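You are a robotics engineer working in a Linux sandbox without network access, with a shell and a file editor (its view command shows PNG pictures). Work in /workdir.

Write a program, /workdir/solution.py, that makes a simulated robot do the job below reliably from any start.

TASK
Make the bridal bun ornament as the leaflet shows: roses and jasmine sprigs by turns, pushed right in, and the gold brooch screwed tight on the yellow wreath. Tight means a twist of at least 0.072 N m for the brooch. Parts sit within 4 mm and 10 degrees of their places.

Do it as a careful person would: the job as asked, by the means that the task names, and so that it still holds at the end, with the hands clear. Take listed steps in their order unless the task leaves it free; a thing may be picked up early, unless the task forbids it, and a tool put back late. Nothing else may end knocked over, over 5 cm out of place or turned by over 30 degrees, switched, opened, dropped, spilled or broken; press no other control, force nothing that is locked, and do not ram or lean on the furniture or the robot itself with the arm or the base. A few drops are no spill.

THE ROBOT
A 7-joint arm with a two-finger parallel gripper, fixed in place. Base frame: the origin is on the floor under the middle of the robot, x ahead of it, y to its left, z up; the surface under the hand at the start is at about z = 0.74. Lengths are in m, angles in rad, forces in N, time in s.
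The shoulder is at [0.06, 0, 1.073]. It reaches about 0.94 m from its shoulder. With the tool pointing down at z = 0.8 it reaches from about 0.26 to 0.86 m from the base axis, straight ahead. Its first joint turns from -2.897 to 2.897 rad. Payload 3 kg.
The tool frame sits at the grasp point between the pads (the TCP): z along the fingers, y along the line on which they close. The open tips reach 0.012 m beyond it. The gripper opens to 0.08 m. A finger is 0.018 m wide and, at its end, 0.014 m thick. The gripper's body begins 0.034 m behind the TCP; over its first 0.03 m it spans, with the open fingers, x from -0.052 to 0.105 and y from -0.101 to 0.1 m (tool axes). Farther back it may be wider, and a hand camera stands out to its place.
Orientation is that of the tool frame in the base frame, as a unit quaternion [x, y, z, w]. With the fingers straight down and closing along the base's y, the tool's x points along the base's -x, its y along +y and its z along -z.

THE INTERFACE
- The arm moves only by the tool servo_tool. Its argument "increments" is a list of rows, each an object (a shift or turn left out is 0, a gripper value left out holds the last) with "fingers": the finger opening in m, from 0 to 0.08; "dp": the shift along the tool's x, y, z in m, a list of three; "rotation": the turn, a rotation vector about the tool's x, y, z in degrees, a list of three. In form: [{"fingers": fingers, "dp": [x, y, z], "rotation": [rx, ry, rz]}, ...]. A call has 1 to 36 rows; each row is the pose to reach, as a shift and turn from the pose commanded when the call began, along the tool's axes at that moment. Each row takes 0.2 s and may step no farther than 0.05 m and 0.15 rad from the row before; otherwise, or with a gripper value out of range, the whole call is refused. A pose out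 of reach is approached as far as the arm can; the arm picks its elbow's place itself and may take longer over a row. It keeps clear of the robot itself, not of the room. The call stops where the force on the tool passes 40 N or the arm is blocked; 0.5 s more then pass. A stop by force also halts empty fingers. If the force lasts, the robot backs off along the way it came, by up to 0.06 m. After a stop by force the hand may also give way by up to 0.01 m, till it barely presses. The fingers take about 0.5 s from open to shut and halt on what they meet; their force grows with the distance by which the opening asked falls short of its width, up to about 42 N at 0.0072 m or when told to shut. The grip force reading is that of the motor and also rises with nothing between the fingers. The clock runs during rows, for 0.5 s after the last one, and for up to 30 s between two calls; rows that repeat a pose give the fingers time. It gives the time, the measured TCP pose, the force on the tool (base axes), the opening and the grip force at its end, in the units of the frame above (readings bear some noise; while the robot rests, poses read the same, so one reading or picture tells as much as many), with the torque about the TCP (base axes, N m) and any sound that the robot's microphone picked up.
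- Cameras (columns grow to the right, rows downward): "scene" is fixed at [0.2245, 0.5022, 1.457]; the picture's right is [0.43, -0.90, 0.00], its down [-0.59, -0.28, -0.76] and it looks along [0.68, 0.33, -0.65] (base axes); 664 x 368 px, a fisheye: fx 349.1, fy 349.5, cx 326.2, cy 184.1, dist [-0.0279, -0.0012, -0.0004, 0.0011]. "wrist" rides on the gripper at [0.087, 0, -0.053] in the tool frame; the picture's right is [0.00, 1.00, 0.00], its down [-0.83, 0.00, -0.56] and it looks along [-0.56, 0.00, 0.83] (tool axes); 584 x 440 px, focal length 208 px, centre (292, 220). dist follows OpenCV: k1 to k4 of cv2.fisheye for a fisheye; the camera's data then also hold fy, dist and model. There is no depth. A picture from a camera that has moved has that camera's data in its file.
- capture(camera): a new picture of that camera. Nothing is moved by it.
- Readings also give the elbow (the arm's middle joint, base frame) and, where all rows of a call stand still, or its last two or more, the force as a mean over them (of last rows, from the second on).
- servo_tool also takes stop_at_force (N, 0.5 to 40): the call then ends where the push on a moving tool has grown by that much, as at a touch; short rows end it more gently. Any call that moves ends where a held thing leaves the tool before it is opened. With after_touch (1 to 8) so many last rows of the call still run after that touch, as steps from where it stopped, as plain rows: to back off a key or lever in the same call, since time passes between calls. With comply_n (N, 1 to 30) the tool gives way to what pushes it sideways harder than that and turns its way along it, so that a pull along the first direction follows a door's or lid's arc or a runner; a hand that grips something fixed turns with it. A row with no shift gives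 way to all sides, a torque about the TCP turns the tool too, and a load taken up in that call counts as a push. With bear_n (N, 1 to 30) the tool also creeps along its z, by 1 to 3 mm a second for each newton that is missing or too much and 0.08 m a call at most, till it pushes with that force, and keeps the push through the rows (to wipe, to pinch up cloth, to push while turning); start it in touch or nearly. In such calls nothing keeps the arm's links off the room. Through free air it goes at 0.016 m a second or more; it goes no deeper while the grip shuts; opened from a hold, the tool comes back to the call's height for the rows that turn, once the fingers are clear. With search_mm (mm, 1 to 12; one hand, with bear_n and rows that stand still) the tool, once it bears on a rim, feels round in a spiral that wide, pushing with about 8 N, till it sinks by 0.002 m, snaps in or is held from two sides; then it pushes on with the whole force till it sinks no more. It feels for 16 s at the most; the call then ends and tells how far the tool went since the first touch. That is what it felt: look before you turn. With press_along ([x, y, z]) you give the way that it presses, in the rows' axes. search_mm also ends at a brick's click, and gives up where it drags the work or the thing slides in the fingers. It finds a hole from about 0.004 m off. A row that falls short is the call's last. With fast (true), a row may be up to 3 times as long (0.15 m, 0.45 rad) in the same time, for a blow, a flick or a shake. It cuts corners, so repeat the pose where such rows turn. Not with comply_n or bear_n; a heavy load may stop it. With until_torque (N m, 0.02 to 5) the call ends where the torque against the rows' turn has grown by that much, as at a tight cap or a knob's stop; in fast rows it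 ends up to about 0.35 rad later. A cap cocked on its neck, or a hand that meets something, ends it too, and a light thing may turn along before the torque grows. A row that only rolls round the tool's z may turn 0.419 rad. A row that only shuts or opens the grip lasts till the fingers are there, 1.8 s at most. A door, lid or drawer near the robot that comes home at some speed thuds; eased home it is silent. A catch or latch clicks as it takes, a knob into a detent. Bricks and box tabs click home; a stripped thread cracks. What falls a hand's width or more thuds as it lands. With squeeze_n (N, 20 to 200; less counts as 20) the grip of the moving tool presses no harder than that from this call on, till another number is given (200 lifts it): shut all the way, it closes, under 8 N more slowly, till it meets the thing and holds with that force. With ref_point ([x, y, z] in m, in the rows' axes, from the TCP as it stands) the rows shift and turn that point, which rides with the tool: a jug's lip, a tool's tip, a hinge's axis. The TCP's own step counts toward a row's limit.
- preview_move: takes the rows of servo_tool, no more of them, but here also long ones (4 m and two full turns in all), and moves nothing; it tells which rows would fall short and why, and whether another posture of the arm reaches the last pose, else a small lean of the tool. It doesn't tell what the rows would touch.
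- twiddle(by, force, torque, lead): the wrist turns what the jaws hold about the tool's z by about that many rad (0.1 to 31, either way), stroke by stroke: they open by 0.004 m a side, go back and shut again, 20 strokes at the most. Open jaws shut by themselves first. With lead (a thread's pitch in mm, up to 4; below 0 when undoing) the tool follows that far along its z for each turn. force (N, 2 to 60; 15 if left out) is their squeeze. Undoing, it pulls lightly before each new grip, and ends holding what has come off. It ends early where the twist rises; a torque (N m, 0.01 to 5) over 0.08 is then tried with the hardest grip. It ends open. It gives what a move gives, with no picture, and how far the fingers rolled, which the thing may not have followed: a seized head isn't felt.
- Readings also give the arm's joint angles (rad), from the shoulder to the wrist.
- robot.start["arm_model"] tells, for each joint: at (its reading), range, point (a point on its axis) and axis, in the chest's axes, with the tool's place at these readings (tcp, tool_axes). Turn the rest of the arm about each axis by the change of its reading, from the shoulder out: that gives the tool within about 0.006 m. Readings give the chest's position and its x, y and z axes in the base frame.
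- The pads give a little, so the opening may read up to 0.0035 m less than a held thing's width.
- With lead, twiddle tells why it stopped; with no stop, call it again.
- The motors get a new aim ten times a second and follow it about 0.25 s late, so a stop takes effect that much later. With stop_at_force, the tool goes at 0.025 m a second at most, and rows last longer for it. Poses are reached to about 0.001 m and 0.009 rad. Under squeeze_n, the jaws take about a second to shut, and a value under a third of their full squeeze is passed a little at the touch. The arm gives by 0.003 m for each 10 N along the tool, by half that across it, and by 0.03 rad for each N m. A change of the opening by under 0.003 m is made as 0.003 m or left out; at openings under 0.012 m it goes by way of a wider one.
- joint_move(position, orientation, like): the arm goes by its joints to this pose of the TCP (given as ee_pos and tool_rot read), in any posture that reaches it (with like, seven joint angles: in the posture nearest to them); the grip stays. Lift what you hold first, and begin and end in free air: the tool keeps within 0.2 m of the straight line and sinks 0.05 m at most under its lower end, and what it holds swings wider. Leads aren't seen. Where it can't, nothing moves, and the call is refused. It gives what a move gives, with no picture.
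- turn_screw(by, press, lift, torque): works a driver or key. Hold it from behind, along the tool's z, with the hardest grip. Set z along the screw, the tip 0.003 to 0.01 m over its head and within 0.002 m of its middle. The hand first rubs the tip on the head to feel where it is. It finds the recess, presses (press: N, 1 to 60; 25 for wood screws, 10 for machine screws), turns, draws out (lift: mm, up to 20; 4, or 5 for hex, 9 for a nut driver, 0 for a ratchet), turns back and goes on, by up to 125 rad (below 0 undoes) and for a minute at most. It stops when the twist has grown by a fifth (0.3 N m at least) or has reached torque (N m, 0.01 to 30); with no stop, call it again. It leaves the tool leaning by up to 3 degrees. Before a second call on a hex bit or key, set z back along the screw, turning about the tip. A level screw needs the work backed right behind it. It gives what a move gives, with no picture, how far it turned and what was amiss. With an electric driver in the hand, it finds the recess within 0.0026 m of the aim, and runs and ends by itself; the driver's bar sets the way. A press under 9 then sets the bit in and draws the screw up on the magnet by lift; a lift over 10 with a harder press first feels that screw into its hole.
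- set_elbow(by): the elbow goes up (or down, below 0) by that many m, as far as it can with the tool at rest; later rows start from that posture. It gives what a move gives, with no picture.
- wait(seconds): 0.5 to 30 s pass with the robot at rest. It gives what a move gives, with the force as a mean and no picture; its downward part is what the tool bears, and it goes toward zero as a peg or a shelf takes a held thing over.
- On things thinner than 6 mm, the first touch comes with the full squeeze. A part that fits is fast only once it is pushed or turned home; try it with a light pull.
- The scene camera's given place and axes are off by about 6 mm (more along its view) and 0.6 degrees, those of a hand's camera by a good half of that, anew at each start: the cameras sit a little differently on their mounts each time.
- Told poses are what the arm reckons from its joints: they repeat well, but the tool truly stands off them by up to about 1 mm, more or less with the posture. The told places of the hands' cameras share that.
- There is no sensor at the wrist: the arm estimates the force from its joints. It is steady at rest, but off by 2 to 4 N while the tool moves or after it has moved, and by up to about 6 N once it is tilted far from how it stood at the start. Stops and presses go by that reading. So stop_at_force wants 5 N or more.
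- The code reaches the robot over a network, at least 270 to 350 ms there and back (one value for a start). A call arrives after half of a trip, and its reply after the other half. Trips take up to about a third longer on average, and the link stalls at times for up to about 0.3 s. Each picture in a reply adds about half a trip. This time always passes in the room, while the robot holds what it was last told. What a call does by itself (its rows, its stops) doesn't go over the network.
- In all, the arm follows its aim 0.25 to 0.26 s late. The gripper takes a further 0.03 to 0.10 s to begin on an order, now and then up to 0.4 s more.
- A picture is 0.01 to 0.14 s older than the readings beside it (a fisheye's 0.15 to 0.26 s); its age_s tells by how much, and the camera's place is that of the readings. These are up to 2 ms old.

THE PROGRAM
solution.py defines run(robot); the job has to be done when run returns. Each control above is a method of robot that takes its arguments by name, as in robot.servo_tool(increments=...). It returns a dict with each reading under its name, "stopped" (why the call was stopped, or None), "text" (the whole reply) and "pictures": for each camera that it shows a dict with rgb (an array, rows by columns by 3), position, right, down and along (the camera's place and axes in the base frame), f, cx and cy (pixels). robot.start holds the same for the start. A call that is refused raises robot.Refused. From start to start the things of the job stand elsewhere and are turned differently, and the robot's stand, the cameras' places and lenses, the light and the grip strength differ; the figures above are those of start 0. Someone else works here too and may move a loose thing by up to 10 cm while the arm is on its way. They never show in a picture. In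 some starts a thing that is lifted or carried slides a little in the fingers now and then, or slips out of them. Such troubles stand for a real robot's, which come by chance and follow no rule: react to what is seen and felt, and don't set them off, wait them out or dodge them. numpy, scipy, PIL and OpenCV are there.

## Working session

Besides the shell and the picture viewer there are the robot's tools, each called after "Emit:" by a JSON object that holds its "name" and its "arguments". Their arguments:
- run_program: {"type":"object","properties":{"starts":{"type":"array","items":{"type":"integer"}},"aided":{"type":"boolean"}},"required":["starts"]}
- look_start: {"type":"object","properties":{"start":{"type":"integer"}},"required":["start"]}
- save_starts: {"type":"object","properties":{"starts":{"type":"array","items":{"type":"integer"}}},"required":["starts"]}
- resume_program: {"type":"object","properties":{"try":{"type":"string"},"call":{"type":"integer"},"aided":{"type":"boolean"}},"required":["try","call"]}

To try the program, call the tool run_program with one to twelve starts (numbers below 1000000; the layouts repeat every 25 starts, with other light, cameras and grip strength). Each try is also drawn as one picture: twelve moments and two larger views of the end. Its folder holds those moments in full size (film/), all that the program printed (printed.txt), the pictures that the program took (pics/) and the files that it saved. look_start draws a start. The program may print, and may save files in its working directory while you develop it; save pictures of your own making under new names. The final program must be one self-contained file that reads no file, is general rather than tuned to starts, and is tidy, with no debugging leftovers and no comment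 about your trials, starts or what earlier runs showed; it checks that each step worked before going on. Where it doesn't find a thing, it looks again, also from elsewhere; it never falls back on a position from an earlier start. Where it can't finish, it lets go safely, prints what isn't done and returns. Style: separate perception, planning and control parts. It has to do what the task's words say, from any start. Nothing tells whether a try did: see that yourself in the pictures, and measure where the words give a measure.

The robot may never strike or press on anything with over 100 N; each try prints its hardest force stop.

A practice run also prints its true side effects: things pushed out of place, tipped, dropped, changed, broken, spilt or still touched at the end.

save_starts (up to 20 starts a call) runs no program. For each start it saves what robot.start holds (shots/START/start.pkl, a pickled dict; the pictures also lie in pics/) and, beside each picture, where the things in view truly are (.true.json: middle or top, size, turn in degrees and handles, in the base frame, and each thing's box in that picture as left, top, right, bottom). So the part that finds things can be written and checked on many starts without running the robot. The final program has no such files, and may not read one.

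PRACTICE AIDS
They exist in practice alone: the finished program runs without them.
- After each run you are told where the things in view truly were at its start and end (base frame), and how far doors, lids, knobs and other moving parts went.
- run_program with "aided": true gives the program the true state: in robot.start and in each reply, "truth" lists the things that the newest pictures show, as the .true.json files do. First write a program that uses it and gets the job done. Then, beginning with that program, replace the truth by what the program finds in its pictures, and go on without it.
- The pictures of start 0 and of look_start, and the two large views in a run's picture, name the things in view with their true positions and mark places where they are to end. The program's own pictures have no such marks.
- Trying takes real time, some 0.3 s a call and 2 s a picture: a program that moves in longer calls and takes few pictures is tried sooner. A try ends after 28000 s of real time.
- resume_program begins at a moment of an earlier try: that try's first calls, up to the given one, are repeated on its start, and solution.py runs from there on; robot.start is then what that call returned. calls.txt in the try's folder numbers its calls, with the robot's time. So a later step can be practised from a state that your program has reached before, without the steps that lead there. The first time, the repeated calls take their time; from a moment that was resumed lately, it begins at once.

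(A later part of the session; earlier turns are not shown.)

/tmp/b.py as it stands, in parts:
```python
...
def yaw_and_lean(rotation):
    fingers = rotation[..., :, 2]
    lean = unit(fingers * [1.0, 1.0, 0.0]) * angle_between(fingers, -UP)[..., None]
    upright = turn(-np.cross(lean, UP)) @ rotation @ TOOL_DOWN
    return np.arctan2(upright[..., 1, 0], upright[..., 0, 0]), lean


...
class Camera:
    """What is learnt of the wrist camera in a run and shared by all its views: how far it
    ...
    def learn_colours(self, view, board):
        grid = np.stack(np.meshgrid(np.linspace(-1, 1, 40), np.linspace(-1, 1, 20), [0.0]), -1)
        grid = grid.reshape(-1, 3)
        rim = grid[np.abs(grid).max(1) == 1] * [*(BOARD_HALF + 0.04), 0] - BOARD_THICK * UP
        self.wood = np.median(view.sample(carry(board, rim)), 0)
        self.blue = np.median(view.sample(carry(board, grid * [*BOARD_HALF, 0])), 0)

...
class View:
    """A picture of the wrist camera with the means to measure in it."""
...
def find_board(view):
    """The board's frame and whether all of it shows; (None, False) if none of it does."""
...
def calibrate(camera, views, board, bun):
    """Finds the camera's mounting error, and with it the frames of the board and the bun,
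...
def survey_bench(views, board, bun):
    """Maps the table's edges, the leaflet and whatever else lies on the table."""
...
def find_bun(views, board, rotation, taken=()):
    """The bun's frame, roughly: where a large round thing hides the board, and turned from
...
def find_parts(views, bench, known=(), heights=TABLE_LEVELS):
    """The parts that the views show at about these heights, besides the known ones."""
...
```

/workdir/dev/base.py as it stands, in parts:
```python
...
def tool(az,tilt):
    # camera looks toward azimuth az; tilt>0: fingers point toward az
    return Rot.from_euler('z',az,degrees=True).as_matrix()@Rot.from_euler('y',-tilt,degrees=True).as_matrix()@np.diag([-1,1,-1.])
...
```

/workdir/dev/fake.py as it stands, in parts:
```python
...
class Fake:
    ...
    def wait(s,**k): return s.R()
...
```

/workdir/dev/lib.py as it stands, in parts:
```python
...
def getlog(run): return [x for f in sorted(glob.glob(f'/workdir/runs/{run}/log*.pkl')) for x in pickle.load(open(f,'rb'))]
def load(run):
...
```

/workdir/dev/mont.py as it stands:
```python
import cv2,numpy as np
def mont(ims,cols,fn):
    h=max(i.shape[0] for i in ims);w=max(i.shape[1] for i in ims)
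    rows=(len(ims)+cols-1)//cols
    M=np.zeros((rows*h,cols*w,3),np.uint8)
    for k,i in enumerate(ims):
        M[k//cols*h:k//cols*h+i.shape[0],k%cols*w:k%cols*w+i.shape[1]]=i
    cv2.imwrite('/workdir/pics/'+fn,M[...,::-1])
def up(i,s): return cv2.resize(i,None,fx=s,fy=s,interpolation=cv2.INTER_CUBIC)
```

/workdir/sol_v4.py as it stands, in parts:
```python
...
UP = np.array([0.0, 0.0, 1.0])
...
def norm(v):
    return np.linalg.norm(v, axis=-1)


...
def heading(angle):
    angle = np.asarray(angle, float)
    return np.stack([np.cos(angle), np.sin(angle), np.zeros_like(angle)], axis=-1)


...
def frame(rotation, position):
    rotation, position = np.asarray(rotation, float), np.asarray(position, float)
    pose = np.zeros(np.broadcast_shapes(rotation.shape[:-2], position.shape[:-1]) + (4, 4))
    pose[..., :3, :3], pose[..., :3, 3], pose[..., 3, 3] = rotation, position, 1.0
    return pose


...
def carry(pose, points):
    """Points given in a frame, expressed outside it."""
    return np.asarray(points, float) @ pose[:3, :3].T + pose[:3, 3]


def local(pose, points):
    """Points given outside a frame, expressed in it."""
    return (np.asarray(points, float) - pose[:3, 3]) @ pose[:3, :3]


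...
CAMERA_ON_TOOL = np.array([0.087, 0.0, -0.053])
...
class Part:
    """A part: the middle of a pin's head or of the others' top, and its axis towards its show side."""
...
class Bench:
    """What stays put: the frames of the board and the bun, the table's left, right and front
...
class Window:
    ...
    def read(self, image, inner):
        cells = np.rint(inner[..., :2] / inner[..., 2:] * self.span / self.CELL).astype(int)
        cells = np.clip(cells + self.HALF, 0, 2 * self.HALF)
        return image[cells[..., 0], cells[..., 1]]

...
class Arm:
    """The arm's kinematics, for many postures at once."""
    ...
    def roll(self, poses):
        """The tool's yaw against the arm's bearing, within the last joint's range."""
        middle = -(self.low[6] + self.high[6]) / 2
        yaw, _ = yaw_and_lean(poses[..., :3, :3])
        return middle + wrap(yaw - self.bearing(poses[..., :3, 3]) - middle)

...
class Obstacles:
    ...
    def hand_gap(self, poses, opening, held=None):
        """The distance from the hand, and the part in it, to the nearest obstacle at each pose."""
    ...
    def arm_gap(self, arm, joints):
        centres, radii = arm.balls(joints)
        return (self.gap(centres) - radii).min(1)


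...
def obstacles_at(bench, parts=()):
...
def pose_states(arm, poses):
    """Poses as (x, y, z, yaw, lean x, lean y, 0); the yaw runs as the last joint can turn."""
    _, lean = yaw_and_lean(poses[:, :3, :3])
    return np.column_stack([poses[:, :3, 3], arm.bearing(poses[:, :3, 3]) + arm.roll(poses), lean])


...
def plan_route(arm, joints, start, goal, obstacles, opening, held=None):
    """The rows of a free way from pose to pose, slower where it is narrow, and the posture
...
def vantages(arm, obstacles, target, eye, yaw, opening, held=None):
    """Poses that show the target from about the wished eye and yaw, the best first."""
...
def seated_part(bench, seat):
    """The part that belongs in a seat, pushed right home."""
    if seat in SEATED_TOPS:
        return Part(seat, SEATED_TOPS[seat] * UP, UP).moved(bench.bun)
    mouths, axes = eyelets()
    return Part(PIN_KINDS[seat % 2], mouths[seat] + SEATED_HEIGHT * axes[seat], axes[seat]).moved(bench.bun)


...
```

```bash
cd /workdir; tail -12 runs/075_start173/calls.txt; cat src/22_route.py
```

```text
176 357.5 s servo_tool
177 359.1 s servo_tool
178 361.4 s servo_tool
179 361.7 s capture
180 363.7 s servo_tool
181 364.0 s capture
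182 367.8 s servo_tool
183 368.1 s capture
184 371.6 s servo_tool
185 371.9 s capture
186 402.7 s servo_tool
187 403.0 s capture


def box_gap(points, low, high):
    """The distance from points to a box, below zero inside it."""
    beyond = [np.maximum(low[k] - points[..., k], points[..., k] - high[k]) for k in range(3)]
    outside = np.sqrt(sum(np.maximum(length, 0) ** 2 for length in beyond))
    return outside + np.minimum(np.maximum(np.maximum(beyond[0], beyond[1]), beyond[2]), 0)


@lru_cache(maxsize=None)
def padded_hand(opening):
    """The hand's boxes, all but the fingers with some room to spare, and points on their edges."""
    low, high = hand_boxes(opening)
    spare = np.where(np.arange(len(low)) < FINGER_BOXES, 0.0, 0.001)[:, None]
    low, high, points = low - spare, high + spare, []
    for first, last, extra in zip(low, high, spare):
        counts = np.ceil((last - first) / (0.02 if extra else 0.008)).astype(int) + 1
        grid = np.stack(np.meshgrid(*map(np.linspace, first, last, counts)), -1).reshape(-1, 3)
        points.append(grid[(np.isclose(grid, first) | np.isclose(grid, last)).sum(1) > 1])
    return np.float32(low), np.float32(high), np.float32(np.vstack(points))


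@dataclass
class Obstacles:
    """What the robot keeps clear of: slabs (frame, low corner, high corner) and balls."""
    slabs: list
    balls: np.ndarray = field(default_factory=lambda: np.zeros((0, 4)))

    def gap(self, points):
        """The distance from each point to the nearest obstacle."""
        gaps = np.min([box_gap(local(pose, points), low, high) for pose, low, high in self.slabs], 0)
        apart = cdist(points.reshape(-1, 3), self.balls[:, :3]) - self.balls[:, 3]
        return np.minimum(gaps, apart.min(1, initial=1.0).reshape(gaps.shape))

    def hand_gap(self, poses, opening, held=None):
        """The distance from the hand, and the part in it, to the nearest obstacle at each pose."""
        low, high, points = padded_hand(round(opening, 3))
        gaps = np.full(len(poses), FAR)
        for pose, first, last in self.slabs:
            inner = np.float32(np.linalg.inv(pose) @ poses)
            near = np.flatnonzero(box_gap(inner[:, :3, 3], first, last) < 0.2 + FAR)
            placed = points @ inner[near, :3, :3].swapaxes(1, 2) + inner[near, None, :3, 3]
            gaps[near] = np.minimum(gaps[near], box_gap(placed, first, last).min(1))
        centres = np.float32((self.balls[:, :3] - poses[:, None, :3, 3]) @ poses[:, :3, :3])
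        which, ball = np.nonzero(box_gap(centres, low.min(0), high.max(0)) - self.balls[:, 3]
                                 < np.where(gaps > -0.008, gaps, -1.0)[:, None])
        centres = centres[which, ball]
        apart = np.min([box_gap(centres, first, last) for first, last in zip(low, high)], 0)
        np.minimum.at(gaps, which, apart - self.balls[ball, 3])
        if held is not None:
            balls = held.balls
            placed = balls[:, :3] @ poses[:, :3, :3].swapaxes(1, 2) + poses[:, None, :3, 3]
            gaps = np.minimum(gaps, (self.gap(placed) - balls[:, 3]).min(1))
        return gaps

    def arm_gap(self, arm, joints):
        centres, radii = arm.balls(joints)
        return (self.gap(centres) - radii).min(1)


def unknown_room():
    """Before the bench is mapped, everything up to the leaflet's height counts as taken."""
    return Obstacles([(np.eye(4), (-9, -9, -9), (9, 9, TABLE_Z + LEAFLET_LENGTH))])


def obstacles_at(bench, parts=()):
    left, right, _ = bench.edges
    face = bench.leaflet @ frame(turn([-LEAFLET_LEAN, 0, 0]), [0, 0, 0])
    half = LEAFLET_WIDTH / 2 + 0.025
    slabs = [(bench.board, (-9, -9, -9), (9, 9, -BOARD_THICK)),
             (bench.board, (*-BOARD_HALF, -9), (*BOARD_HALF, 0)),
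             (face, (-half, -0.003, -9), (half, 0.2, LEAFLET_LENGTH + 0.01)),
             (bench.board, (right - 0.02, -9, -9), (9, 9, 9)),
             (bench.board, (-9, -0.25, -9), (left, 9, 9)),
             (bench.board, (-9, 0.45, -9), (9, 9, 9))]
    balls = [bench.fixtures, *(part.balls for part in parts)]
    balls += [[[*(spot + height * UP), 0.02]] for spot in bench.clutter for height in (0.02, 0.05)]
    return Obstacles(slabs, np.vstack(balls))


def pose_states(arm, poses):
    """Poses as (x, y, z, yaw, lean x, lean y, 0); the yaw runs as the last joint can turn."""
    _, lean = yaw_and_lean(poses[:, :3, :3])
    return np.column_stack([poses[:, :3, 3], arm.bearing(poses[:, :3, 3]) + arm.roll(poses), lean])


def state_poses(states):
    return frame(tool_rotation(states[:, 3], states[:, 4:]), states[:, :3])


def strides(poses):
    """The shifts and the turns between successive poses."""
    turns = rotvec_of(poses[1:, :3, :3] @ poses[:-1, :3, :3].swapaxes(1, 2))
    return norm(np.diff(poses[:, :3, 3], axis=0)), norm(turns)


def resample(states, steps):
    """States along a path whose legs take the given numbers of steps."""
    clock = np.concatenate([[0.0], np.cumsum(steps + 1e-6)])
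    ticks = np.linspace(0, clock[-1], int(np.ceil(clock[-1])) + 1)
    return np.column_stack([np.interp(ticks, clock, column) for column in states.T])


def detours(start, goal, home):
    """Paths between two states, the shortest first: straight, or rising, drawing in towards
    `home` and setting the tool upright on the way."""
    paths = [np.array([start, goal])]
    for rise, draw, lean in product((0, 0.03, 0.06, 0.1, 0.16, 0.24), (0, 0.07, 0.15), (1, 0.3)):
        ends = np.array([start, goal])
        ends[:, 2] = np.maximum(ends[:, 2], min(ends[:, 2].max() + rise, CRUISE_Z))
        ends[:, :2] += draw * unit(home[:2] - ends[:, :2])
        ends[:, 4:] *= lean
        paths.append(np.array([start, *ends, goal]))
    return sorted(paths, key=lambda path: norm(np.diff(path, axis=0) * STATE_SCALE).sum())


def track(arm, joints, poses, obstacles):
    """The posture in which the arm ends when it follows the poses; None if it can't, or
    if it would touch something."""
    trail = [np.asarray(joints, float)]
    for pose in poses:
        reached, miss = arm.solve(pose[None], trail[-1][None], 2)
        room = np.minimum(reached - arm.low, arm.high - reached)
        was = np.minimum(trail[0] - arm.low, arm.high - trail[0])
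        if miss[0] > 0.002 or np.any(room < np.minimum(0.06, was - 0.01)):
            return None
        trail.append(reached[0])
    gaps = obstacles.arm_gap(arm, np.array(trail))
    return trail[-1] if gaps.min() > min(0.006, gaps[0] - 0.002) else None


def plan_route(arm, joints, start, goal, obstacles, opening, held=None):
    """The rows of a free way from pose to pose, slower where it is narrow, and the posture
    at its end; None if there is no such way."""
    for path in detours(*pose_states(arm, np.array([start, goal])), arm.shoulder):
        states = resample(path, norm(np.diff(path, axis=0) * STATE_SCALE) / 0.008)
        poses = state_poses(states)
        gaps = obstacles.hand_gap(poses, opening, held)
        eased = 0.001 * np.arange(-1, len(gaps) - 1)
        if np.any(gaps < np.minimum(ROUTE_ROOM, np.minimum(gaps[0] + eased, gaps[-1] + eased[::-1]))):
            continue
        shifts, turns = strides(poses)
        pace = np.clip(np.min([gaps[1:], gaps[:-1], 8 * eased[:0:-1]], 0) / FAR, 0.2, 1.0)
        rows = state_poses(resample(states, np.maximum(shifts / 0.042, turns / 0.135) / pace))[1:]
        posture = track(arm, joints, rows, obstacles)
        if posture is not None:
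            return rows, posture
    return None


def finger_room(obstacles, pose, openings):
    """The pose, drawn back along the tool as far as the fingers need to move between two openings."""
    poses = shifted(pose, -np.outer(np.linspace(0.0, 0.03, 7), pose[:3, 2]))
    gaps = np.min([obstacles.hand_gap(poses, opening) for opening in np.linspace(*openings, 5)], axis=0)
    return poses[np.minimum(gaps, 0.009).argmax()]


def pose_costs(arm, obstacles, poses, openings, room, back=None, held=None):
    """What speaks against each pose: a strained arm, or tight room for the hand, there with any
    of the openings or with the first on the straight way `back`. Infinite if the room is under
    `room[0]`; room beyond `room[1]` gains nothing."""
    gaps = np.full(len(poses), FAR)
    stages = [(0.0, opening) for opening in openings]
    stages += [] if back is None else [(share * back, openings[0]) for share in (0.15, 0.3, 0.6, 1.0)]
    for shift, opening in stages:
        free = gaps > room[0]
        gaps[free] = np.minimum(gaps[free], obstacles.hand_gap(shifted(poses[free], shift), opening, held))
    costs = np.where(gaps > room[0], 2.0 * ramp(-gaps, -room[1], -room[0]) ** 2, np.inf)
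    free = np.flatnonzero(np.isfinite(costs))
    if len(free):
        joints, strain = arm.postures(poses[free])
        clear = obstacles.arm_gap(arm, joints)
        costs[free] += np.where(clear > 0.009, strain + ramp(-clear, -0.02, -0.009), np.inf)
        far_out = free[np.isfinite(costs[free]) & (joints[:, 3] < 1.1)]
        if back is not None and len(far_out):
            costs[far_out] += 0.2 * arm.postures(shifted(poses[far_out], back))[1]
    return costs


def ranked(costs):
    """The indices of the finite costs, the lowest first."""
    return np.argsort(costs)[:np.isfinite(costs).sum()]


def vantages(arm, obstacles, target, eye, yaw, opening, held=None):
    """Poses that show the target from about the wished eye and yaw, the best first."""
    span = norm(eye - target)
    inward = unit((arm.shoulder - eye) * [1, 1, 0])
    eyes = [eye + span * (draw * inward + rise * UP)
            for draw in (0, 0.2, 0.45) for rise in (0, 0.25, 0.6)]
    options = list(product(eyes, np.radians(np.arange(-180, 180, 15)), np.radians([-30, -15, 0, 20])))
    eyes, swings, tips = map(np.array, zip(*options))
    rotations = tool_rotation(yaw + swings, -tips[:, None] * heading(yaw + swings))
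    poses = frame(rotations, eyes - rotations @ CAMERA_ON_TOOL)
    sight = ((target - eyes)[:, None] @ rotations)[:, 0]
    off_middle = np.hypot(np.arctan2(-sight[:, 0], sight[:, 2]) - CLEAR_SIGHT,
                          0.6 * np.arcsin(unit(sight)[:, 1]))
    costs = 4 * norm(eyes - eye) / span + 1.5 * np.abs(swings) + 5 * off_middle ** 2
    fit = np.flatnonzero(off_middle < np.radians(24))
    costs = costs[fit] + 0.5 * pose_costs(arm, obstacles, poses[fit], (opening,), (0.015, 0.03), held=held)
    return poses[fit][ranked(costs)]
```

View /workdir/runs/075_start173/film.png

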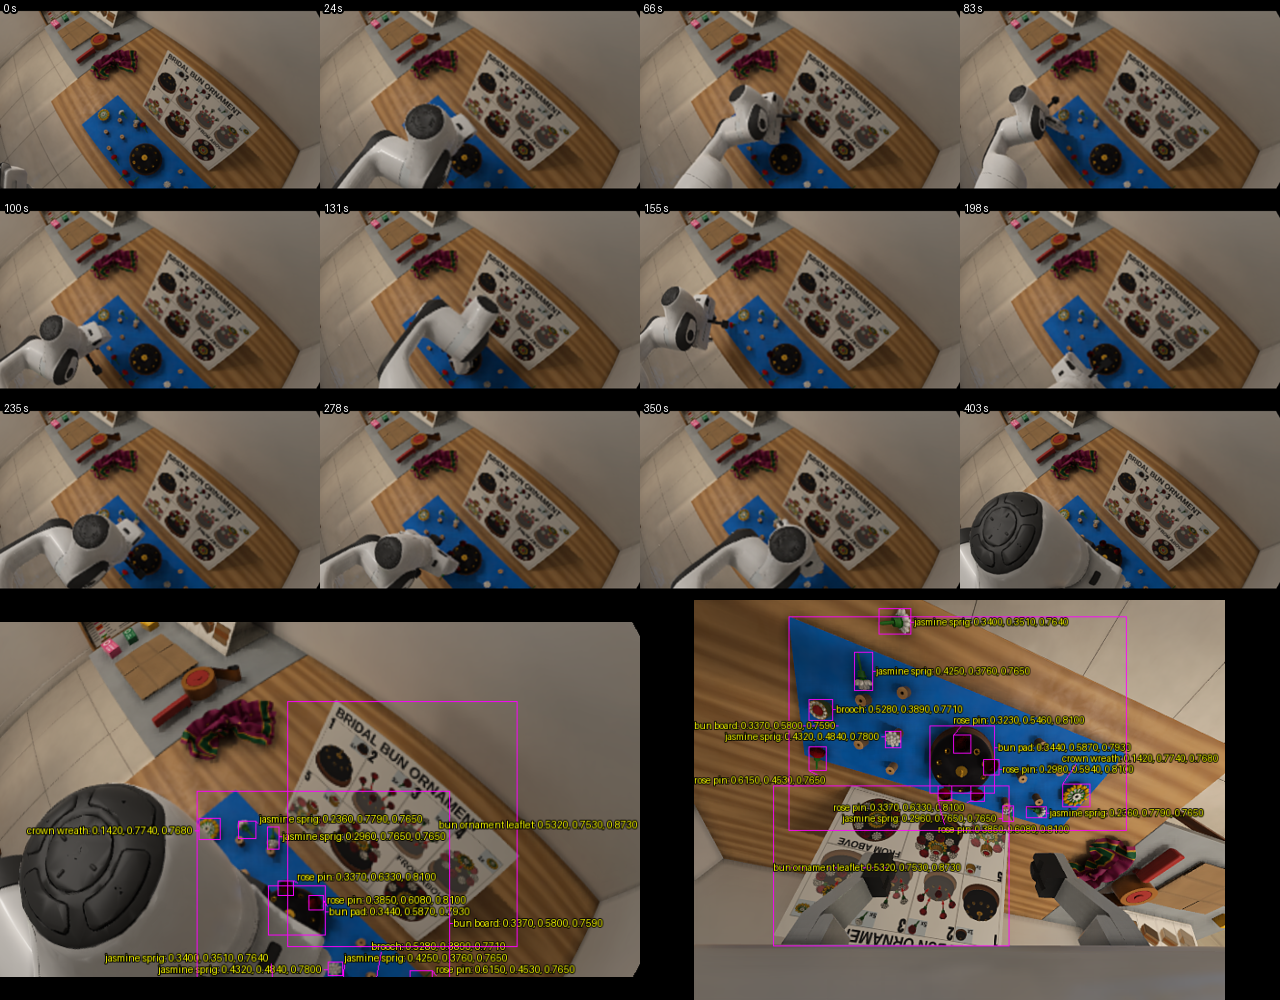

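```bash
cd /workdir; cat > solution.py <<'E'
import pickle
def run(robot):
    print(robot.start.get("text","")[:300])
    r=robot.wait(seconds=0.5); print(r["text"][:700])
    pickle.dump({k:v for k,v in r.items() if k!='pictures'},open('r.pkl','wb'))
E
sed -n 76,151p src/20_arm.py
```

```text
class Arm:
    """The arm's kinematics, for many postures at once."""

    def __init__(self, start):
        model = start["arm_model"]
        chest = frame(np.transpose(start["chest axes"]), start["chest position"])
        self.reading = np.array(model["at"])
        self.low, self.high = np.transpose(model["range"])
        self.low[3] = max(self.low[3], STRAIGHT_ELBOW)
        self.points = carry(chest, model["point"])
        self.axes = unit(np.array(model["axis"]) @ chest[:3, :3].T)
        tool_axes = Rotation.from_matrix(np.transpose(model["tool_axes"])).as_matrix()
        self.tool = chest @ frame(tool_axes, model["tcp"])
        self.shoulder = self.points[0]

    def chain(self, joints):
        """The tool's poses, and a point on each joint's axis with that axis."""
        pose = np.tile(np.eye(4), (len(joints), 1, 1))
        points, axes = [], []
        for point, axis, angles in zip(self.points, self.axes, (joints - self.reading).T):
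            points.append(pose[:, :3, :3] @ point + pose[:, :3, 3])
            axes.append(pose[:, :3, :3] @ axis)
            rotation = turn(np.outer(angles, axis))
            pose = pose @ frame(rotation, point - rotation @ point)
        return pose @ self.tool, np.stack(points, 1), np.stack(axes, 1)

    def solve(self, poses, joints, steps, mobility=np.ones(7)):
        """Postures near the given ones that reach the poses, and by how far they miss."""
        for step in range(steps + 1):
            tool, points, axes = self.chain(joints)
            error = np.hstack([poses[:, :3, 3] - tool[:, :3, 3],
                               0.2 * rotvec_of(poses[:, :3, :3] @ tool[:, :3, :3].swapaxes(1, 2))])
            if step < steps:
                effect = np.concatenate([np.cross(axes, tool[:, None, :3, 3] - points), 0.2 * axes], 2)
                moving = effect * mobility[:, None]
                gram = effect.swapaxes(1, 2) @ moving + 2e-5 * np.eye(6)
                change = (moving @ np.linalg.solve(gram, error[..., None]))[..., 0]
                joints = joints + change / np.maximum(1.0, np.abs(change).max(1, keepdims=True) / 0.4)
        return joints, norm(error)

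    def bearing(self, points):
        offset = points - self.shoulder
        return np.arctan2(offset[..., 1], offset[..., 0])

    def roll(self, poses):
        """The tool's yaw against the arm's bearing, within the last joint's range."""
        middle = -(self.low[6] + self.high[6]) / 2
        yaw, _ = yaw_and_lean(poses[..., :3, :3])
        return middle + wrap(yaw - self.bearing(poses[..., :3, 3]) - middle)

    def postures(self, poses):
        """For each pose the elbow-up posture and its strain; infinite if out of easy reach."""
        seed = np.tile([0.0, 0.7, 0.0, 1.6, 0.0, 0.8, 0.0], (len(poses), 1))
        seed[:, 0] = self.bearing(poses[:, :3, 3] - 0.2 * poses[:, :3, 2])
        seed[:, 6] = -self.roll(poses)
        joints, miss = self.solve(poses, seed, 14, np.array([1, 1, 0.15, 1, 0.6, 1, 0.6]))
        room = np.minimum(joints - self.low, self.high - joints).min(1)
        strain = (ramp(-joints[:, 3], -1.0, -0.6) + ramp(-room, -0.45, -0.15)
                  + ramp(-np.abs(joints[:, 5]), -0.35, -0.1) * (0.3 + np.abs(joints[:, 4]))
                  + 0.3 * np.abs(joints[:, 4]) + np.abs(joints[:, 2]))
        easy = (miss < 0.001) & (room > 0.15) & (np.abs(joints[:, 4]) < 1.9) & (np.abs(joints[:, 2]) < 0.7)
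        return joints, np.where(easy, strain, np.inf)

    def balls(self, joints):
        """The centres of balls that cover the wrist, the forearm and the elbow, and their radii."""
        tool, points, axes = self.chain(joints)
        tip, fingers = tool[:, :3, 3], tool[:, :3, 2]
        elbow, wrist, forearm, hinge = points[:, 3], points[:, 5], axes[:, 4], axes[:, 5]
        centres = [tip - 0.17 * fingers, tip - 0.21 * fingers, tip - 0.25 * fingers, wrist,
                   wrist + 0.075 * hinge, wrist - 0.075 * hinge,
                   wrist - 0.1 * forearm, wrist - 0.2 * forearm, wrist - 0.3 * forearm, elbow]
        radii = [0.047, 0.047, 0.047, 0.055, 0.056, 0.056, 0.08, 0.08, 0.07, 0.09]
        return np.stack(centres, 1), np.array(radii)
```

Emit:
{"name": "resume_program", "arguments": {"try": "075_start173", "call": 184}}

```text
start 173: the program ran to its end; ended at 373 s after 1 calls; force stops 0; side effects: none; picture: runs/076_start173/film.png
truly, at the start (base frame, m): rose pin middle [0.302, 0.494, 0.765], turned -43.0 degrees; jasmine sprig middle [0.432, 0.484, 0.78], turned -5.0 degrees; rose pin middle [0.221, 0.573, 0.765], turned -143.0 degrees; jasmine sprig middle [0.296, 0.765, 0.765], turned -176.0 degrees; rose pin middle [0.254, 0.512, 0.765], turned 149.0 degrees; jasmine sprig middle [0.236, 0.779, 0.765], turned -134.0 degrees; rose pin middle [0.615, 0.453, 0.765], turned -51.0 degrees; jasmine sprig middle [0.34, 0.351, 0.764], turned -89.0 degrees; rose pin middle [0.334, 0.722, 0.761], turned -153.0 degrees; jasmine sprig middle [0.425, 0.376, 0.765], turned 151.0 degrees; crown wreath middle [0.142, 0.774, 0.768], turned -45.0 degrees; brooch middle [0.528, 0.389, 0.771], turned 135.0 degrees
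truly, at the end (base frame, m): rose pin middle [0.337, 0.633, 0.81], turned -139.0 degrees; jasmine sprig middle [0.432, 0.484, 0.78], turned -5.0 degrees; rose pin middle [0.298, 0.594, 0.81], turned -61.0 degrees; jasmine sprig middle [0.296, 0.765, 0.765], turned -176.0 degrees; rose pin middle [0.385, 0.608, 0.81], turned 142.0 degrees; jasmine sprig middle [0.236, 0.779, 0.765], turned -134.0 degrees; rose pin middle [0.615, 0.453, 0.765], turned -51.0 degrees; jasmine sprig middle [0.34, 0.351, 0.764], turned -89.0 degrees; jasmine sprig middle [0.425, 0.376, 0.765], turned 151.0 degrees; crown wreath middle [0.142, 0.774, 0.768], turned -45.0 degrees; brooch middle [0.528, 0.389, 0.771], turned 135.0 degrees; bun pad middle [0.344, 0.587, 0.793], turned -45.0 degrees; bun board middle [0.337, 0.58, 0.759], turned -45.0 degrees; bun ornament leaflet middle [0.532, 0.753, 0.873], turned -45.0 degrees
clock: 371.6
ee_pos: [0.5245, 0.4696, 0.8253]
tool_rot: [0.816, -0.551, 0.145, 0.098]
force: [2.0, 0.3, -0.1]
wrist_torque: [-0.23, 0.2, -0.13]
grip_width: 0.08
grip_force: 0.1
joint angles: [1.079, 0.766, -0.262, 1.606, -0.157, 0.962, -0.981]
elbow: [0.2091, 0.2341, 1.246]
joints allow a turn about
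clock: 372.9
ee_pos: [0.5244, 0.4696, 0.825]
tool_rot: [0.816, -0.551, 0.144, 0.098]
force: [2.0, 0.3, -0.3]
mean force: [2.02, 0.28, -0.36]
wrist_torque: [-0.24, 0.2, -0.13]
grip_width: 0.08
grip_force: 0.0
joint angles: [1.079, 0.766, -0.262, 1.606, -0.155, 0.962, -0.979]
elbow: [0.209, 0.2338, 1.245]
chest position: [-0.0001, -0.0, 1.073]
chest axes: [[1.0, 0.0, 0.0], [0.0, 1.0, 0.0], [0.0, 0.0, 1.0]]
```

```bash
cd /workdir; cp sol_v4.py solution.py; cat dev/lib.py | head -30; cat > dev/t40.py <<'E'
exec(open('/workdir/dev/lib.py').read())
w=pickle.load(open('/workdir/runs/065_start123/world.pkl','rb'))
L=getlog('065_start123');o=L[12][1]
bench=Bench(**{**w[0],'bun':o['bun'],'board':o['board']});arm=Arm(w[3])
loose=[Part(*p) for p in o['loose']]
rose=min(loose,key=lambda p:norm(p.centre-[.615,.453,.765]));print(rose.centre,bench.edges,local(bench.board,rose.centre))
parts=[p for p in loose if p.kind!='rose']+[seated_part(bench,s) for s in (0,2,4,6)]
obs=obstacles_at(bench,parts+[rose])
pose=frame(Rotation.from_quat([0.816,-0.551,0.144,0.098]).as_matrix(),[0.5244,0.4696,0.825]);joints=np.array([1.079,0.766,-0.262,1.606,-0.155,0.962,-0.979])
print('now',pose_states(arm,pose[None]).round(2),local(bench.board,carry(pose,CAMERA_ON_TOOL)).round(3),obs.hand_gap(pose[None],.08),obs.arm_gap(arm,joints[None]))
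for yaw in np.radians(np.arange(-180,180,30)):
    target=rose.centre
    eye=target+0.14*UP-0.04*heading(yaw);s=''
    for side in (-.05,.05):
        P=vantages(arm,obs,target,eye+side*heading(yaw+np.pi/2),yaw,.08)
        s+=f' | {len(P)} '+''.join('.' if plan_route(arm,joints,pose,p,obs,.08) is None else 'x' for p in P[:20])+f' roll {arm.roll(P[0]):.2f}'
    print(round(np.degrees(yaw)),s)
E
python dev/t40.py
```

```text
import glob,pickle,sys,json,time
sys.path.insert(0,'/workdir/dev')
for _f in sorted(glob.glob('/workdir/src/*.py')): exec(compile(open(_f).read(),_f,'exec'))
from mont import *
np.set_printoptions(precision=4,suppress=True,linewidth=170)
def getlog(run): return [x for f in sorted(glob.glob(f'/workdir/runs/{run}/log*.pkl')) for x in pickle.load(open(f,'rb'))]
def load(run):
    L=getlog(run);m=Camera();V=[]
    for t,o in L:
        p=o['pictures']['wrist']
        if 'last' in o:
            l=o['last'];tool=frame(Rotation.from_quat(l['tool_rot']).as_matrix(),l['ee_pos']);w=l['grip_width']
        else:
            c=frame(np.column_stack([p['right'],p['down'],p['along']]),p['position'])
            tool=c@np.linalg.inv(frame(np.column_stack([[0,1,0],[-.828,0,-.561],[-.561,0,.828]]),[0.086,0.001,-0.055]));w=0.08
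        v=View(p,m,tool,w);v.tag=t;v.truth=o.get('truth');V.append(v)
    return V,m
def full(run):
    V,m=load(run);w=pickle.load(open(f'/workdir/runs/{run}/world.pkl','rb'));vars(m).update(w[2])
    return V,Bench(**w[0]),[Part(**p) for p in w[1]],Arm(w[3])
OFF={'rose':-0.016,'jasmine':-0.016,'wreath':-0.0057,'brooch':-0.008}
def match(p,truth):
    c=p.at(OFF[p.kind]);t=min([t for t in truth if p.kind in t['name']],key=lambda t:norm(c-t['centre']))
    return (c-t['centre'])*1000,np.degrees(angle_between(p.axis,UP))-t['tilt'],t['tilt']
def crop(v,p,parts=(),r=0.05,n=240):
    u=v.project(p);h=r*v.focal/max(local(v.pose,p)[2],0.03);s=n/2/h
    g=np.stack(np.meshgrid((np.arange(n)-n/2)/s,(np.arange(n)-n/2)/s),-1)+u
    im=np.uint8(v.at_pixels(g)).copy()
    for q in parts:
        if q.kind in OUTLINES:
[0.6035 0.4428 0.7658] (np.float64(-0.5775000000000013), np.float64(0.6174999999999727), np.float64(-0.19749999999999981)) [0.2852 0.0915 0.0128]
now [[ 0.52  0.47  0.82  1.95  0.13 -0.33 -0.  ]] [0.269 0.03  0.152] [0.0344] [0.1158]
-180  | 201 xxxxxxxxxxxxxxxxxxxx roll 2.36 | 308 xxxxxxxxxxxxxxxxxxxx roll 2.47
-150  | 192 xxxxxxxxxxxxxxxxxxxx roll 2.90 | 279 xxxxxxxxxxxxxxxxxxxx roll 3.05
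-120  | 218 xxxxxxxxxxxxxxxxxxxx roll 3.46 | 206 xxxxxxxxxxxxxxxxxxxx roll 3.30
-90  | 254 xxxxxxxxxxxxxxxxxxxx roll -1.70 | 206 xxxxxxxxxxxxxxxxxxxx roll -1.91
-60  | 289 xxxxxxxxxxxxxxxxxxxx roll -1.67 | 188 xxxxxxxxxxxxxxxxxxxx roll -1.66
-30  | 310 xxxxxxxxxxxxxxxxxxxx roll -1.12 | 206 xxxxxxxxxxxxxxxxxxxx roll -1.43
0  | 311 xxxxxxxxxxxxxxxxxxxx roll -0.59 | 222 xxxxxxxxxxxxxxxxxxxx roll -1.44
30  | 314 xxxxxxxxxxxxxxxxxxxx roll -0.08 | 264 xxxxxxxxxxxxxxxxxxxx roll -0.21
60  | 315 xxxxxxxxxxxxxxxxxxxx roll 0.40 | 307 xxxxxxxxxxxxxxxxxxxx roll 0.28
90  | 305 xxxxxxxxxxxxxxxxxxxx roll 1.13 | 307 xxxxxxxxxxxxxxxxxxxx roll 0.79
120  | 242 xxxxxxxxxxxxxxxxxxxx roll 2.16 | 311 xxxxxxxxxxxxxxxxxxxx roll 1.33
150  | 197 xxxxxxxxxxxxxxxxxxxx roll 2.41 | 312 xxxxxxxxxxxxxxxxxxxx roll 1.89
```

```bash
cd /workdir; cat >> dev/lib.py <<'E'
def picviews(run,ref='065_start123'):
    from PIL import Image
    o=getlog(ref)[0][1];p=o['pictures']['wrist'];l=o['last']
    cam=lambda p:frame(np.column_stack([p['right'],p['down'],p['along']]),p['position'])
    X=np.linalg.inv(cam(p))@frame(Rotation.from_quat(l['tool_rot']).as_matrix(),l['ee_pos'])
    m=Camera();V=[]
    for f in sorted(glob.glob(f'/workdir/runs/{run}/pics/*wrist.json'))[1:]:
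        p=json.load(open(f));p['rgb']=np.array(Image.open(f[:-4]+'png').convert('RGB'))
        T=cam(p)@X;T[:3,:3]=Rotation.from_matrix(T[:3,:3]).as_matrix();V.append(View(p,m,T,.08))
    return V,m
E
cat > dev/t41.py <<'E'
exec(open('/workdir/dev/lib.py').read())
V,m=picviews('075_start173')
for k in range(4):
    board,whole=find_board(V[k])
    if whole: break
print(k)
m.learn_colours(V[k],board);views=V[k:k+9]
fr=calibrate(m,views,board,find_bun(views,board,board[:3,:3]))
bench=survey_bench(views,*fr);loose=find_parts(views,bench)
print(bench.edges,len(bench.clutter),local(bench.board,bench.leaflet[:3,3]))
for p in loose: print(p.kind,p.centre,local(bench.board,p.centre))
for v in V[-6:]: print(local(bench.board,v.pose[:3,3]),yaw_and_lean(v.tool[:3,:3]))
print(local(bench.board,np.array(bench.clutter)).min(0),local(bench.board,np.array(bench.clutter)).max(0))
pickle.dump(({k:v for k,v in vars(bench).items() if k!='fixtures'},[(p.kind,p.centre,p.axis) for p in loose],vars(m)),open('/tmp/b173.pkl','wb'))
E
python dev/t41.py
```

```text
1
(np.float64(-0.5775000000000017), np.float64(0.33999999999997893), np.float64(-0.18999999999999992)) 159 [ 0.0137  0.1675 -0.012 ]
wreath [0.1415 0.7746 0.7732] [-0.2752 -0.0001  0.0213]
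brooch [0.5272 0.3892 0.7781] [0.2701 0.     0.0262]
rose [0.6028 0.4433 0.7641] [0.2852 0.0918 0.0122]
rose [0.2621 0.5262 0.7646] [-0.0143 -0.0905  0.0127]
rose [0.2113 0.5859 0.7647] [-0.0925 -0.0842  0.0128]
rose [0.326  0.7358 0.7655] [-0.1172  0.1029  0.0136]
rose [0.291  0.4824 0.7646] [ 0.0372 -0.101   0.0127]
jasmine [0.2235 0.791  0.7654] [-0.2288  0.0695  0.0135]
jasmine [0.329  0.3526 0.7516] [ 0.1558 -0.166  -0.0003]
jasmine [0.4316 0.4848 0.7954] [0.1349 0.0001 0.0435]
jasmine [0.2961 0.7493 0.7651] [-0.148   0.0913  0.0132]
jasmine [0.4327 0.3912 0.7652] [ 0.2018 -0.0654  0.0134]
[ 0.0092 -0.0345  0.1379] (np.float64(0.6255745955279094), array([ 0.0967,  0.1644, -0.    ]))
[ 0.0455 -0.04    0.2102] (np.float64(0.6453928854810297), array([-0.0054, -0.0011, -0.    ]))
[-0.0534 -0.0258  0.2087] (np.float64(0.6452591384764622), array([-0.0056, -0.0012, -0.    ]))
[0.232  0.0278 0.1988] (np.float64(1.4284888966306617), array([-0.0466, -0.3389, -0.    ]))
[0.2708 0.0317 0.1601] (np.float64(1.955454534966361), array([ 0.1312, -0.327 , -0.    ]))
[ 0.0505 -0.1344  0.3853] (np.float64(1.1218943551021494), array([ 0.0057, -0.0043, -0.    ]))
[-0.57  -0.18  -0.012] [ 0.35   0.32  -0.012]
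```

```bash
cd /workdir; grep -n '^def \|^class ' src/12_scene.py | head -20; sed -n '/^class Bench/,/^def find_parts/p' src/12_scene.py | sed -n 1,175p
```

```text
2:class Part:
35:class Bench:
75:def table_grid(board, height):
81:def seen_from_above(view, grid):
86:def disc(radius, cell=CELL):
91:def largest_patch(mask):
96:def large_patches(mask, area):
101:def find_leaflet(flat, paper):
128:def assumed_leaflet(board):
133:def behind_leaflet(eye, points, leaflet, margin):
142:def survey_bench(views, board, bun):
168:def bun_balls(bun):
178:def holder_balls(board):
186:def behind_balls(eye, points, balls):
196:def in_sight(view, points, bench, others):
205:def plain_backdrop(view, bench):
217:def ring_mean(image, inner, outer, cell=CELL):
225:def find_bun(views, board, rotation, taken=()):
238:def fit_blooms(views, bun, pins):
258:class Layers:
class Bench:
    """What stays put: the frames of the board and the bun, the table's left, right and front
    edges in the board's frame, the frame at the middle of the leaflet's foot, and the spots
    where other things lie."""
    board: np.ndarray
    bun: np.ndarray
    edges: tuple = (-0.45, 0.45, -0.2)
    leaflet: np.ndarray = None
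    clutter: np.ndarray = field(default_factory=lambda: np.zeros((0, 3)))

    @cached_property
    def fixtures(self):
        """Balls that fill the bun, the holders and the stands of the wreath and the brooch."""
        stands = [[*spot, 0.009] for spot in carry(self.board, STANDS)]
        return np.vstack([bun_balls(self.bun), holder_balls(self.board), stands])

    def floor_at(self, points):
        """The height of the board or the table under the points."""
        on_board = np.all(np.abs(local(self.board, points)[..., :2]) < BOARD_HALF, axis=-1)
        return self.board[2, 3] - BOARD_THICK * ~on_board

    def in_bun(self, point):
        x, y, z = local(self.bun, point)
        return np.hypot(x, y) < 0.055 and z < EYELET_HEIGHT

    def is_open(self, points, inset=-0.01):
        """Which points lie over the table, off the leaflet and off other things."""
        x, y, _ = np.moveaxis(local(self.board, points), -1, 0)
        free = (x > self.edges[0] + inset) & (x < self.edges[1] - inset) & (y > self.edges[2] + inset)
        along, behind, _ = np.moveaxis(local(self.leaflet, points), -1, 0)
        free &= (np.abs(along) > LEAFLET_WIDTH / 2) | (behind < 0.002)
        if len(self.clutter):
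            free &= KDTree(self.clutter[:, :2]).query(points[..., :2])[0] > 0.026
        return free


CELL, SWING_ARM, UPRIGHT = 0.0025, 0.03, np.cos(np.radians(16.0))
TABLE_LEVELS, BUN_LEVELS = (-0.002, 0.012, 0.026, 0.042), (0.06, 0.075, 0.09)


def table_grid(board, height):
    """A level grid of points over the board and the table round it, indexed by x and y."""
    x, y = np.arange(-0.65, 0.65, CELL), np.arange(-0.3, 0.34, CELL)
    return carry(board, np.stack(np.meshgrid(x, y, [height], indexing="ij"), -1)[:, :, 0])


def seen_from_above(view, grid):
    coarse = view.shows(grid[::2, ::2]) & (angle_between(view.eye - grid[::2, ::2], UP) < 1.0)
    return np.kron(coarse, np.ones((2, 2)))[:grid.shape[0], :grid.shape[1]]


def disc(radius, cell=CELL):
    span = np.arange(-int(radius / cell), int(radius / cell) + 1) * cell
    return (np.hypot(*np.meshgrid(span, span)) <= radius).astype(np.uint8)


def largest_patch(mask):
    labels, count = ndimage.label(mask)
    return labels == 1 + np.argmax(np.bincount(labels.ravel())[1:]) if count else mask


def large_patches(mask, area):
    labels, _ = ndimage.label(mask)
    return (labels > 0) & (np.bincount(labels.ravel())[labels] * CELL ** 2 > area)


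def find_leaflet(flat, paper):
    """The leaflet's frame from the near edge of the paper; `flat` is the grid of the mask
    `paper` in the board's frame, and so is the result. None if no such edge shows."""
    paper = cv2.morphologyEx(np.uint8(paper & (flat[..., 1] > BOARD_HALF[1] + 0.008)),
                             cv2.MORPH_CLOSE, disc(0.005))
    paper = large_patches(paper, 0.002)
    columns = np.flatnonzero(paper.any(1))
    edge = flat[columns, paper[columns].argmax(1)]
    if len(edge) * CELL < LEAFLET_WIDTH / 2:
        return None
    best = None
    for yaw in np.radians(np.arange(-30, 30.1, 0.5)):
        depth = edge @ heading(yaw + np.pi / 2)
        close = np.abs(depth[:, None] - depth) < 0.003
        on_line = close[close.sum(1).argmax()]
        if best is None or on_line.sum() > best.sum():
            best = on_line
    foot = edge[best]
    if len(foot) * CELL < LEAFLET_WIDTH / 2:
        return None
    slope, offset = np.polyfit(foot[:, 0], foot[:, 1], 1)
    half = LEAFLET_WIDTH / 2 / np.hypot(1, slope)
    covered = np.sum(np.abs(foot[:, 0] - flat[:, :1, 0]) < half + CELL, axis=1)
    x = flat[covered == covered.max(), 0, 0].mean()
    return frame(turn(np.arctan(slope) * UP), [x, offset + slope * x - CELL, -BOARD_THICK])


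def assumed_leaflet(board):
    """Where to fear the leaflet while it hasn't been seen: right behind the board."""
    return board @ frame(np.eye(3), [0.0, BOARD_HALF[1] + 0.02, -BOARD_THICK])


def behind_leaflet(eye, points, leaflet, margin):
    eye, points = local(leaflet, eye), local(leaflet, points)
    facing = np.array([0.0, np.cos(LEAFLET_LEAN), -np.sin(LEAFLET_LEAN)])
    depth, eye_depth = points @ facing + margin, eye @ facing + margin
    share = -eye_depth / np.maximum(depth - eye_depth, 1e-6)
    along = eye[0] + share * (points[..., 0] - eye[0])
    return (depth > 0) & (np.abs(along) < LEAFLET_WIDTH / 2 + 2 * margin)


def survey_bench(views, board, bun):
    """Maps the table's edges, the leaflet and whatever else lies on the table."""
    grid = table_grid(board, -BOARD_THICK)
    flat = local(board, grid)
    seen = np.array([seen_from_above(view, grid) for view in views])

    def shown(tint):
        shades = [view.sample(grid, view.tints[tint]) for view in views]
        return (seen * shades).sum(0) / np.maximum(seen.sum(0), 1)

    wood, paper = shown("wood"), shown("white")
    on_board = np.all(np.abs(flat[..., :2]) < BOARD_HALF + 0.02, axis=-1)
    table = largest_patch(cv2.morphologyEx(np.uint8((wood > 0.4) | on_board), cv2.MORPH_OPEN,
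                                           disc(0.008)) > 0)
    xs = flat[table.sum(1) * CELL > 0.1, 0, 0]
    ys = flat[0, table.sum(0) * CELL > 0.4, 1]
    leaflet = find_leaflet(flat, (paper > 0.6) & (np.abs(flat[..., 0]) < BOARD_HALF[0] + 0.05))
    bench = Bench(board, bun, (xs[0], xs[-1], ys[0]),
                  assumed_leaflet(board) if leaflet is None else board @ leaflet)
    seen = seen * [~behind_leaflet(view.eye, grid, bench.leaflet, 0.006) for view in views]
    foreign = (shown("wood") < 0.3) & seen.any(0) & ~on_board & bench.is_open(grid)
    large = large_patches(cv2.morphologyEx(np.uint8(foreign), cv2.MORPH_OPEN, disc(0.008)), 0.005)
    bench.clutter = grid[::8, ::8][large[::8, ::8]]
    return bench


def bun_balls(bun):
    """Balls (x, y, z, radius) that fill the bun, its base and its post."""
    def ring(count, spread, height, radius):
        centres = heading(np.arange(count) * 2 * np.pi / count) * spread + height * UP
        return np.column_stack([carry(bun, centres), np.full(count, radius)])
    return np.vstack([ring(20, 0.028, 0.028, 0.034), ring(1, 0.0, 0.014, 0.05),
                      ring(28, 0.06, 0.004, 0.009)]
                     + [ring(1, 0.0, POST_HEIGHT - drop, 0.003) for drop in (0.002, 0.007, 0.012)])


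def holder_balls(board):
    """Balls that fill the holders."""
    sides = heading(np.arange(6) * np.pi / 3) * 0.006 - 0.003 * UP
    one = np.vstack([np.column_stack([sides, np.full(6, 0.004)]),
                     [[0, 0, -0.01, 0.0095], [0, 0, -0.02, 0.0095]]])
    return np.vstack([one + [*top, 0.0] for top in carry(board, HOLDERS)])


def behind_balls(eye, points, balls):
    """Which points one of the balls hides from the eye."""
    ways = points - eye
    lengths = norm(ways)[..., None]
    offsets = balls[:, :3] - eye
    along = np.minimum((ways / lengths) @ offsets.T, lengths)
    reach = 2 * along * ((ways / lengths) @ offsets.T) - along ** 2
    return np.any((np.sum(offsets ** 2, 1) - reach < balls[:, 3] ** 2) & (along > 0), axis=-1)


def in_sight(view, points, bench, others):
    """Which points neither the hand, the bun, the holders nor the other parts hide."""
    balls = np.vstack([bench.fixtures, *(part.balls for part in others)])
    middle = points.reshape(-1, 3).mean(0)
    spread = norm(points - middle).max()
    near = norm(np.cross(balls[:, :3] - view.eye, unit(middle - view.eye))) < spread + balls[:, 3]
    return view.shows(points) & ~behind_balls(view.eye, points, balls[near])


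def plain_backdrop(view, bench):
    """The mask of pixels that look at bare table or board, where a part would stand out."""
    if view.backdrop is None:
        rows, columns = view.rgb.shape[:2]
        pixels = np.stack(np.meshgrid(np.arange(0, columns, 2), np.arange(0, rows, 2)), -1) + 0.5
```

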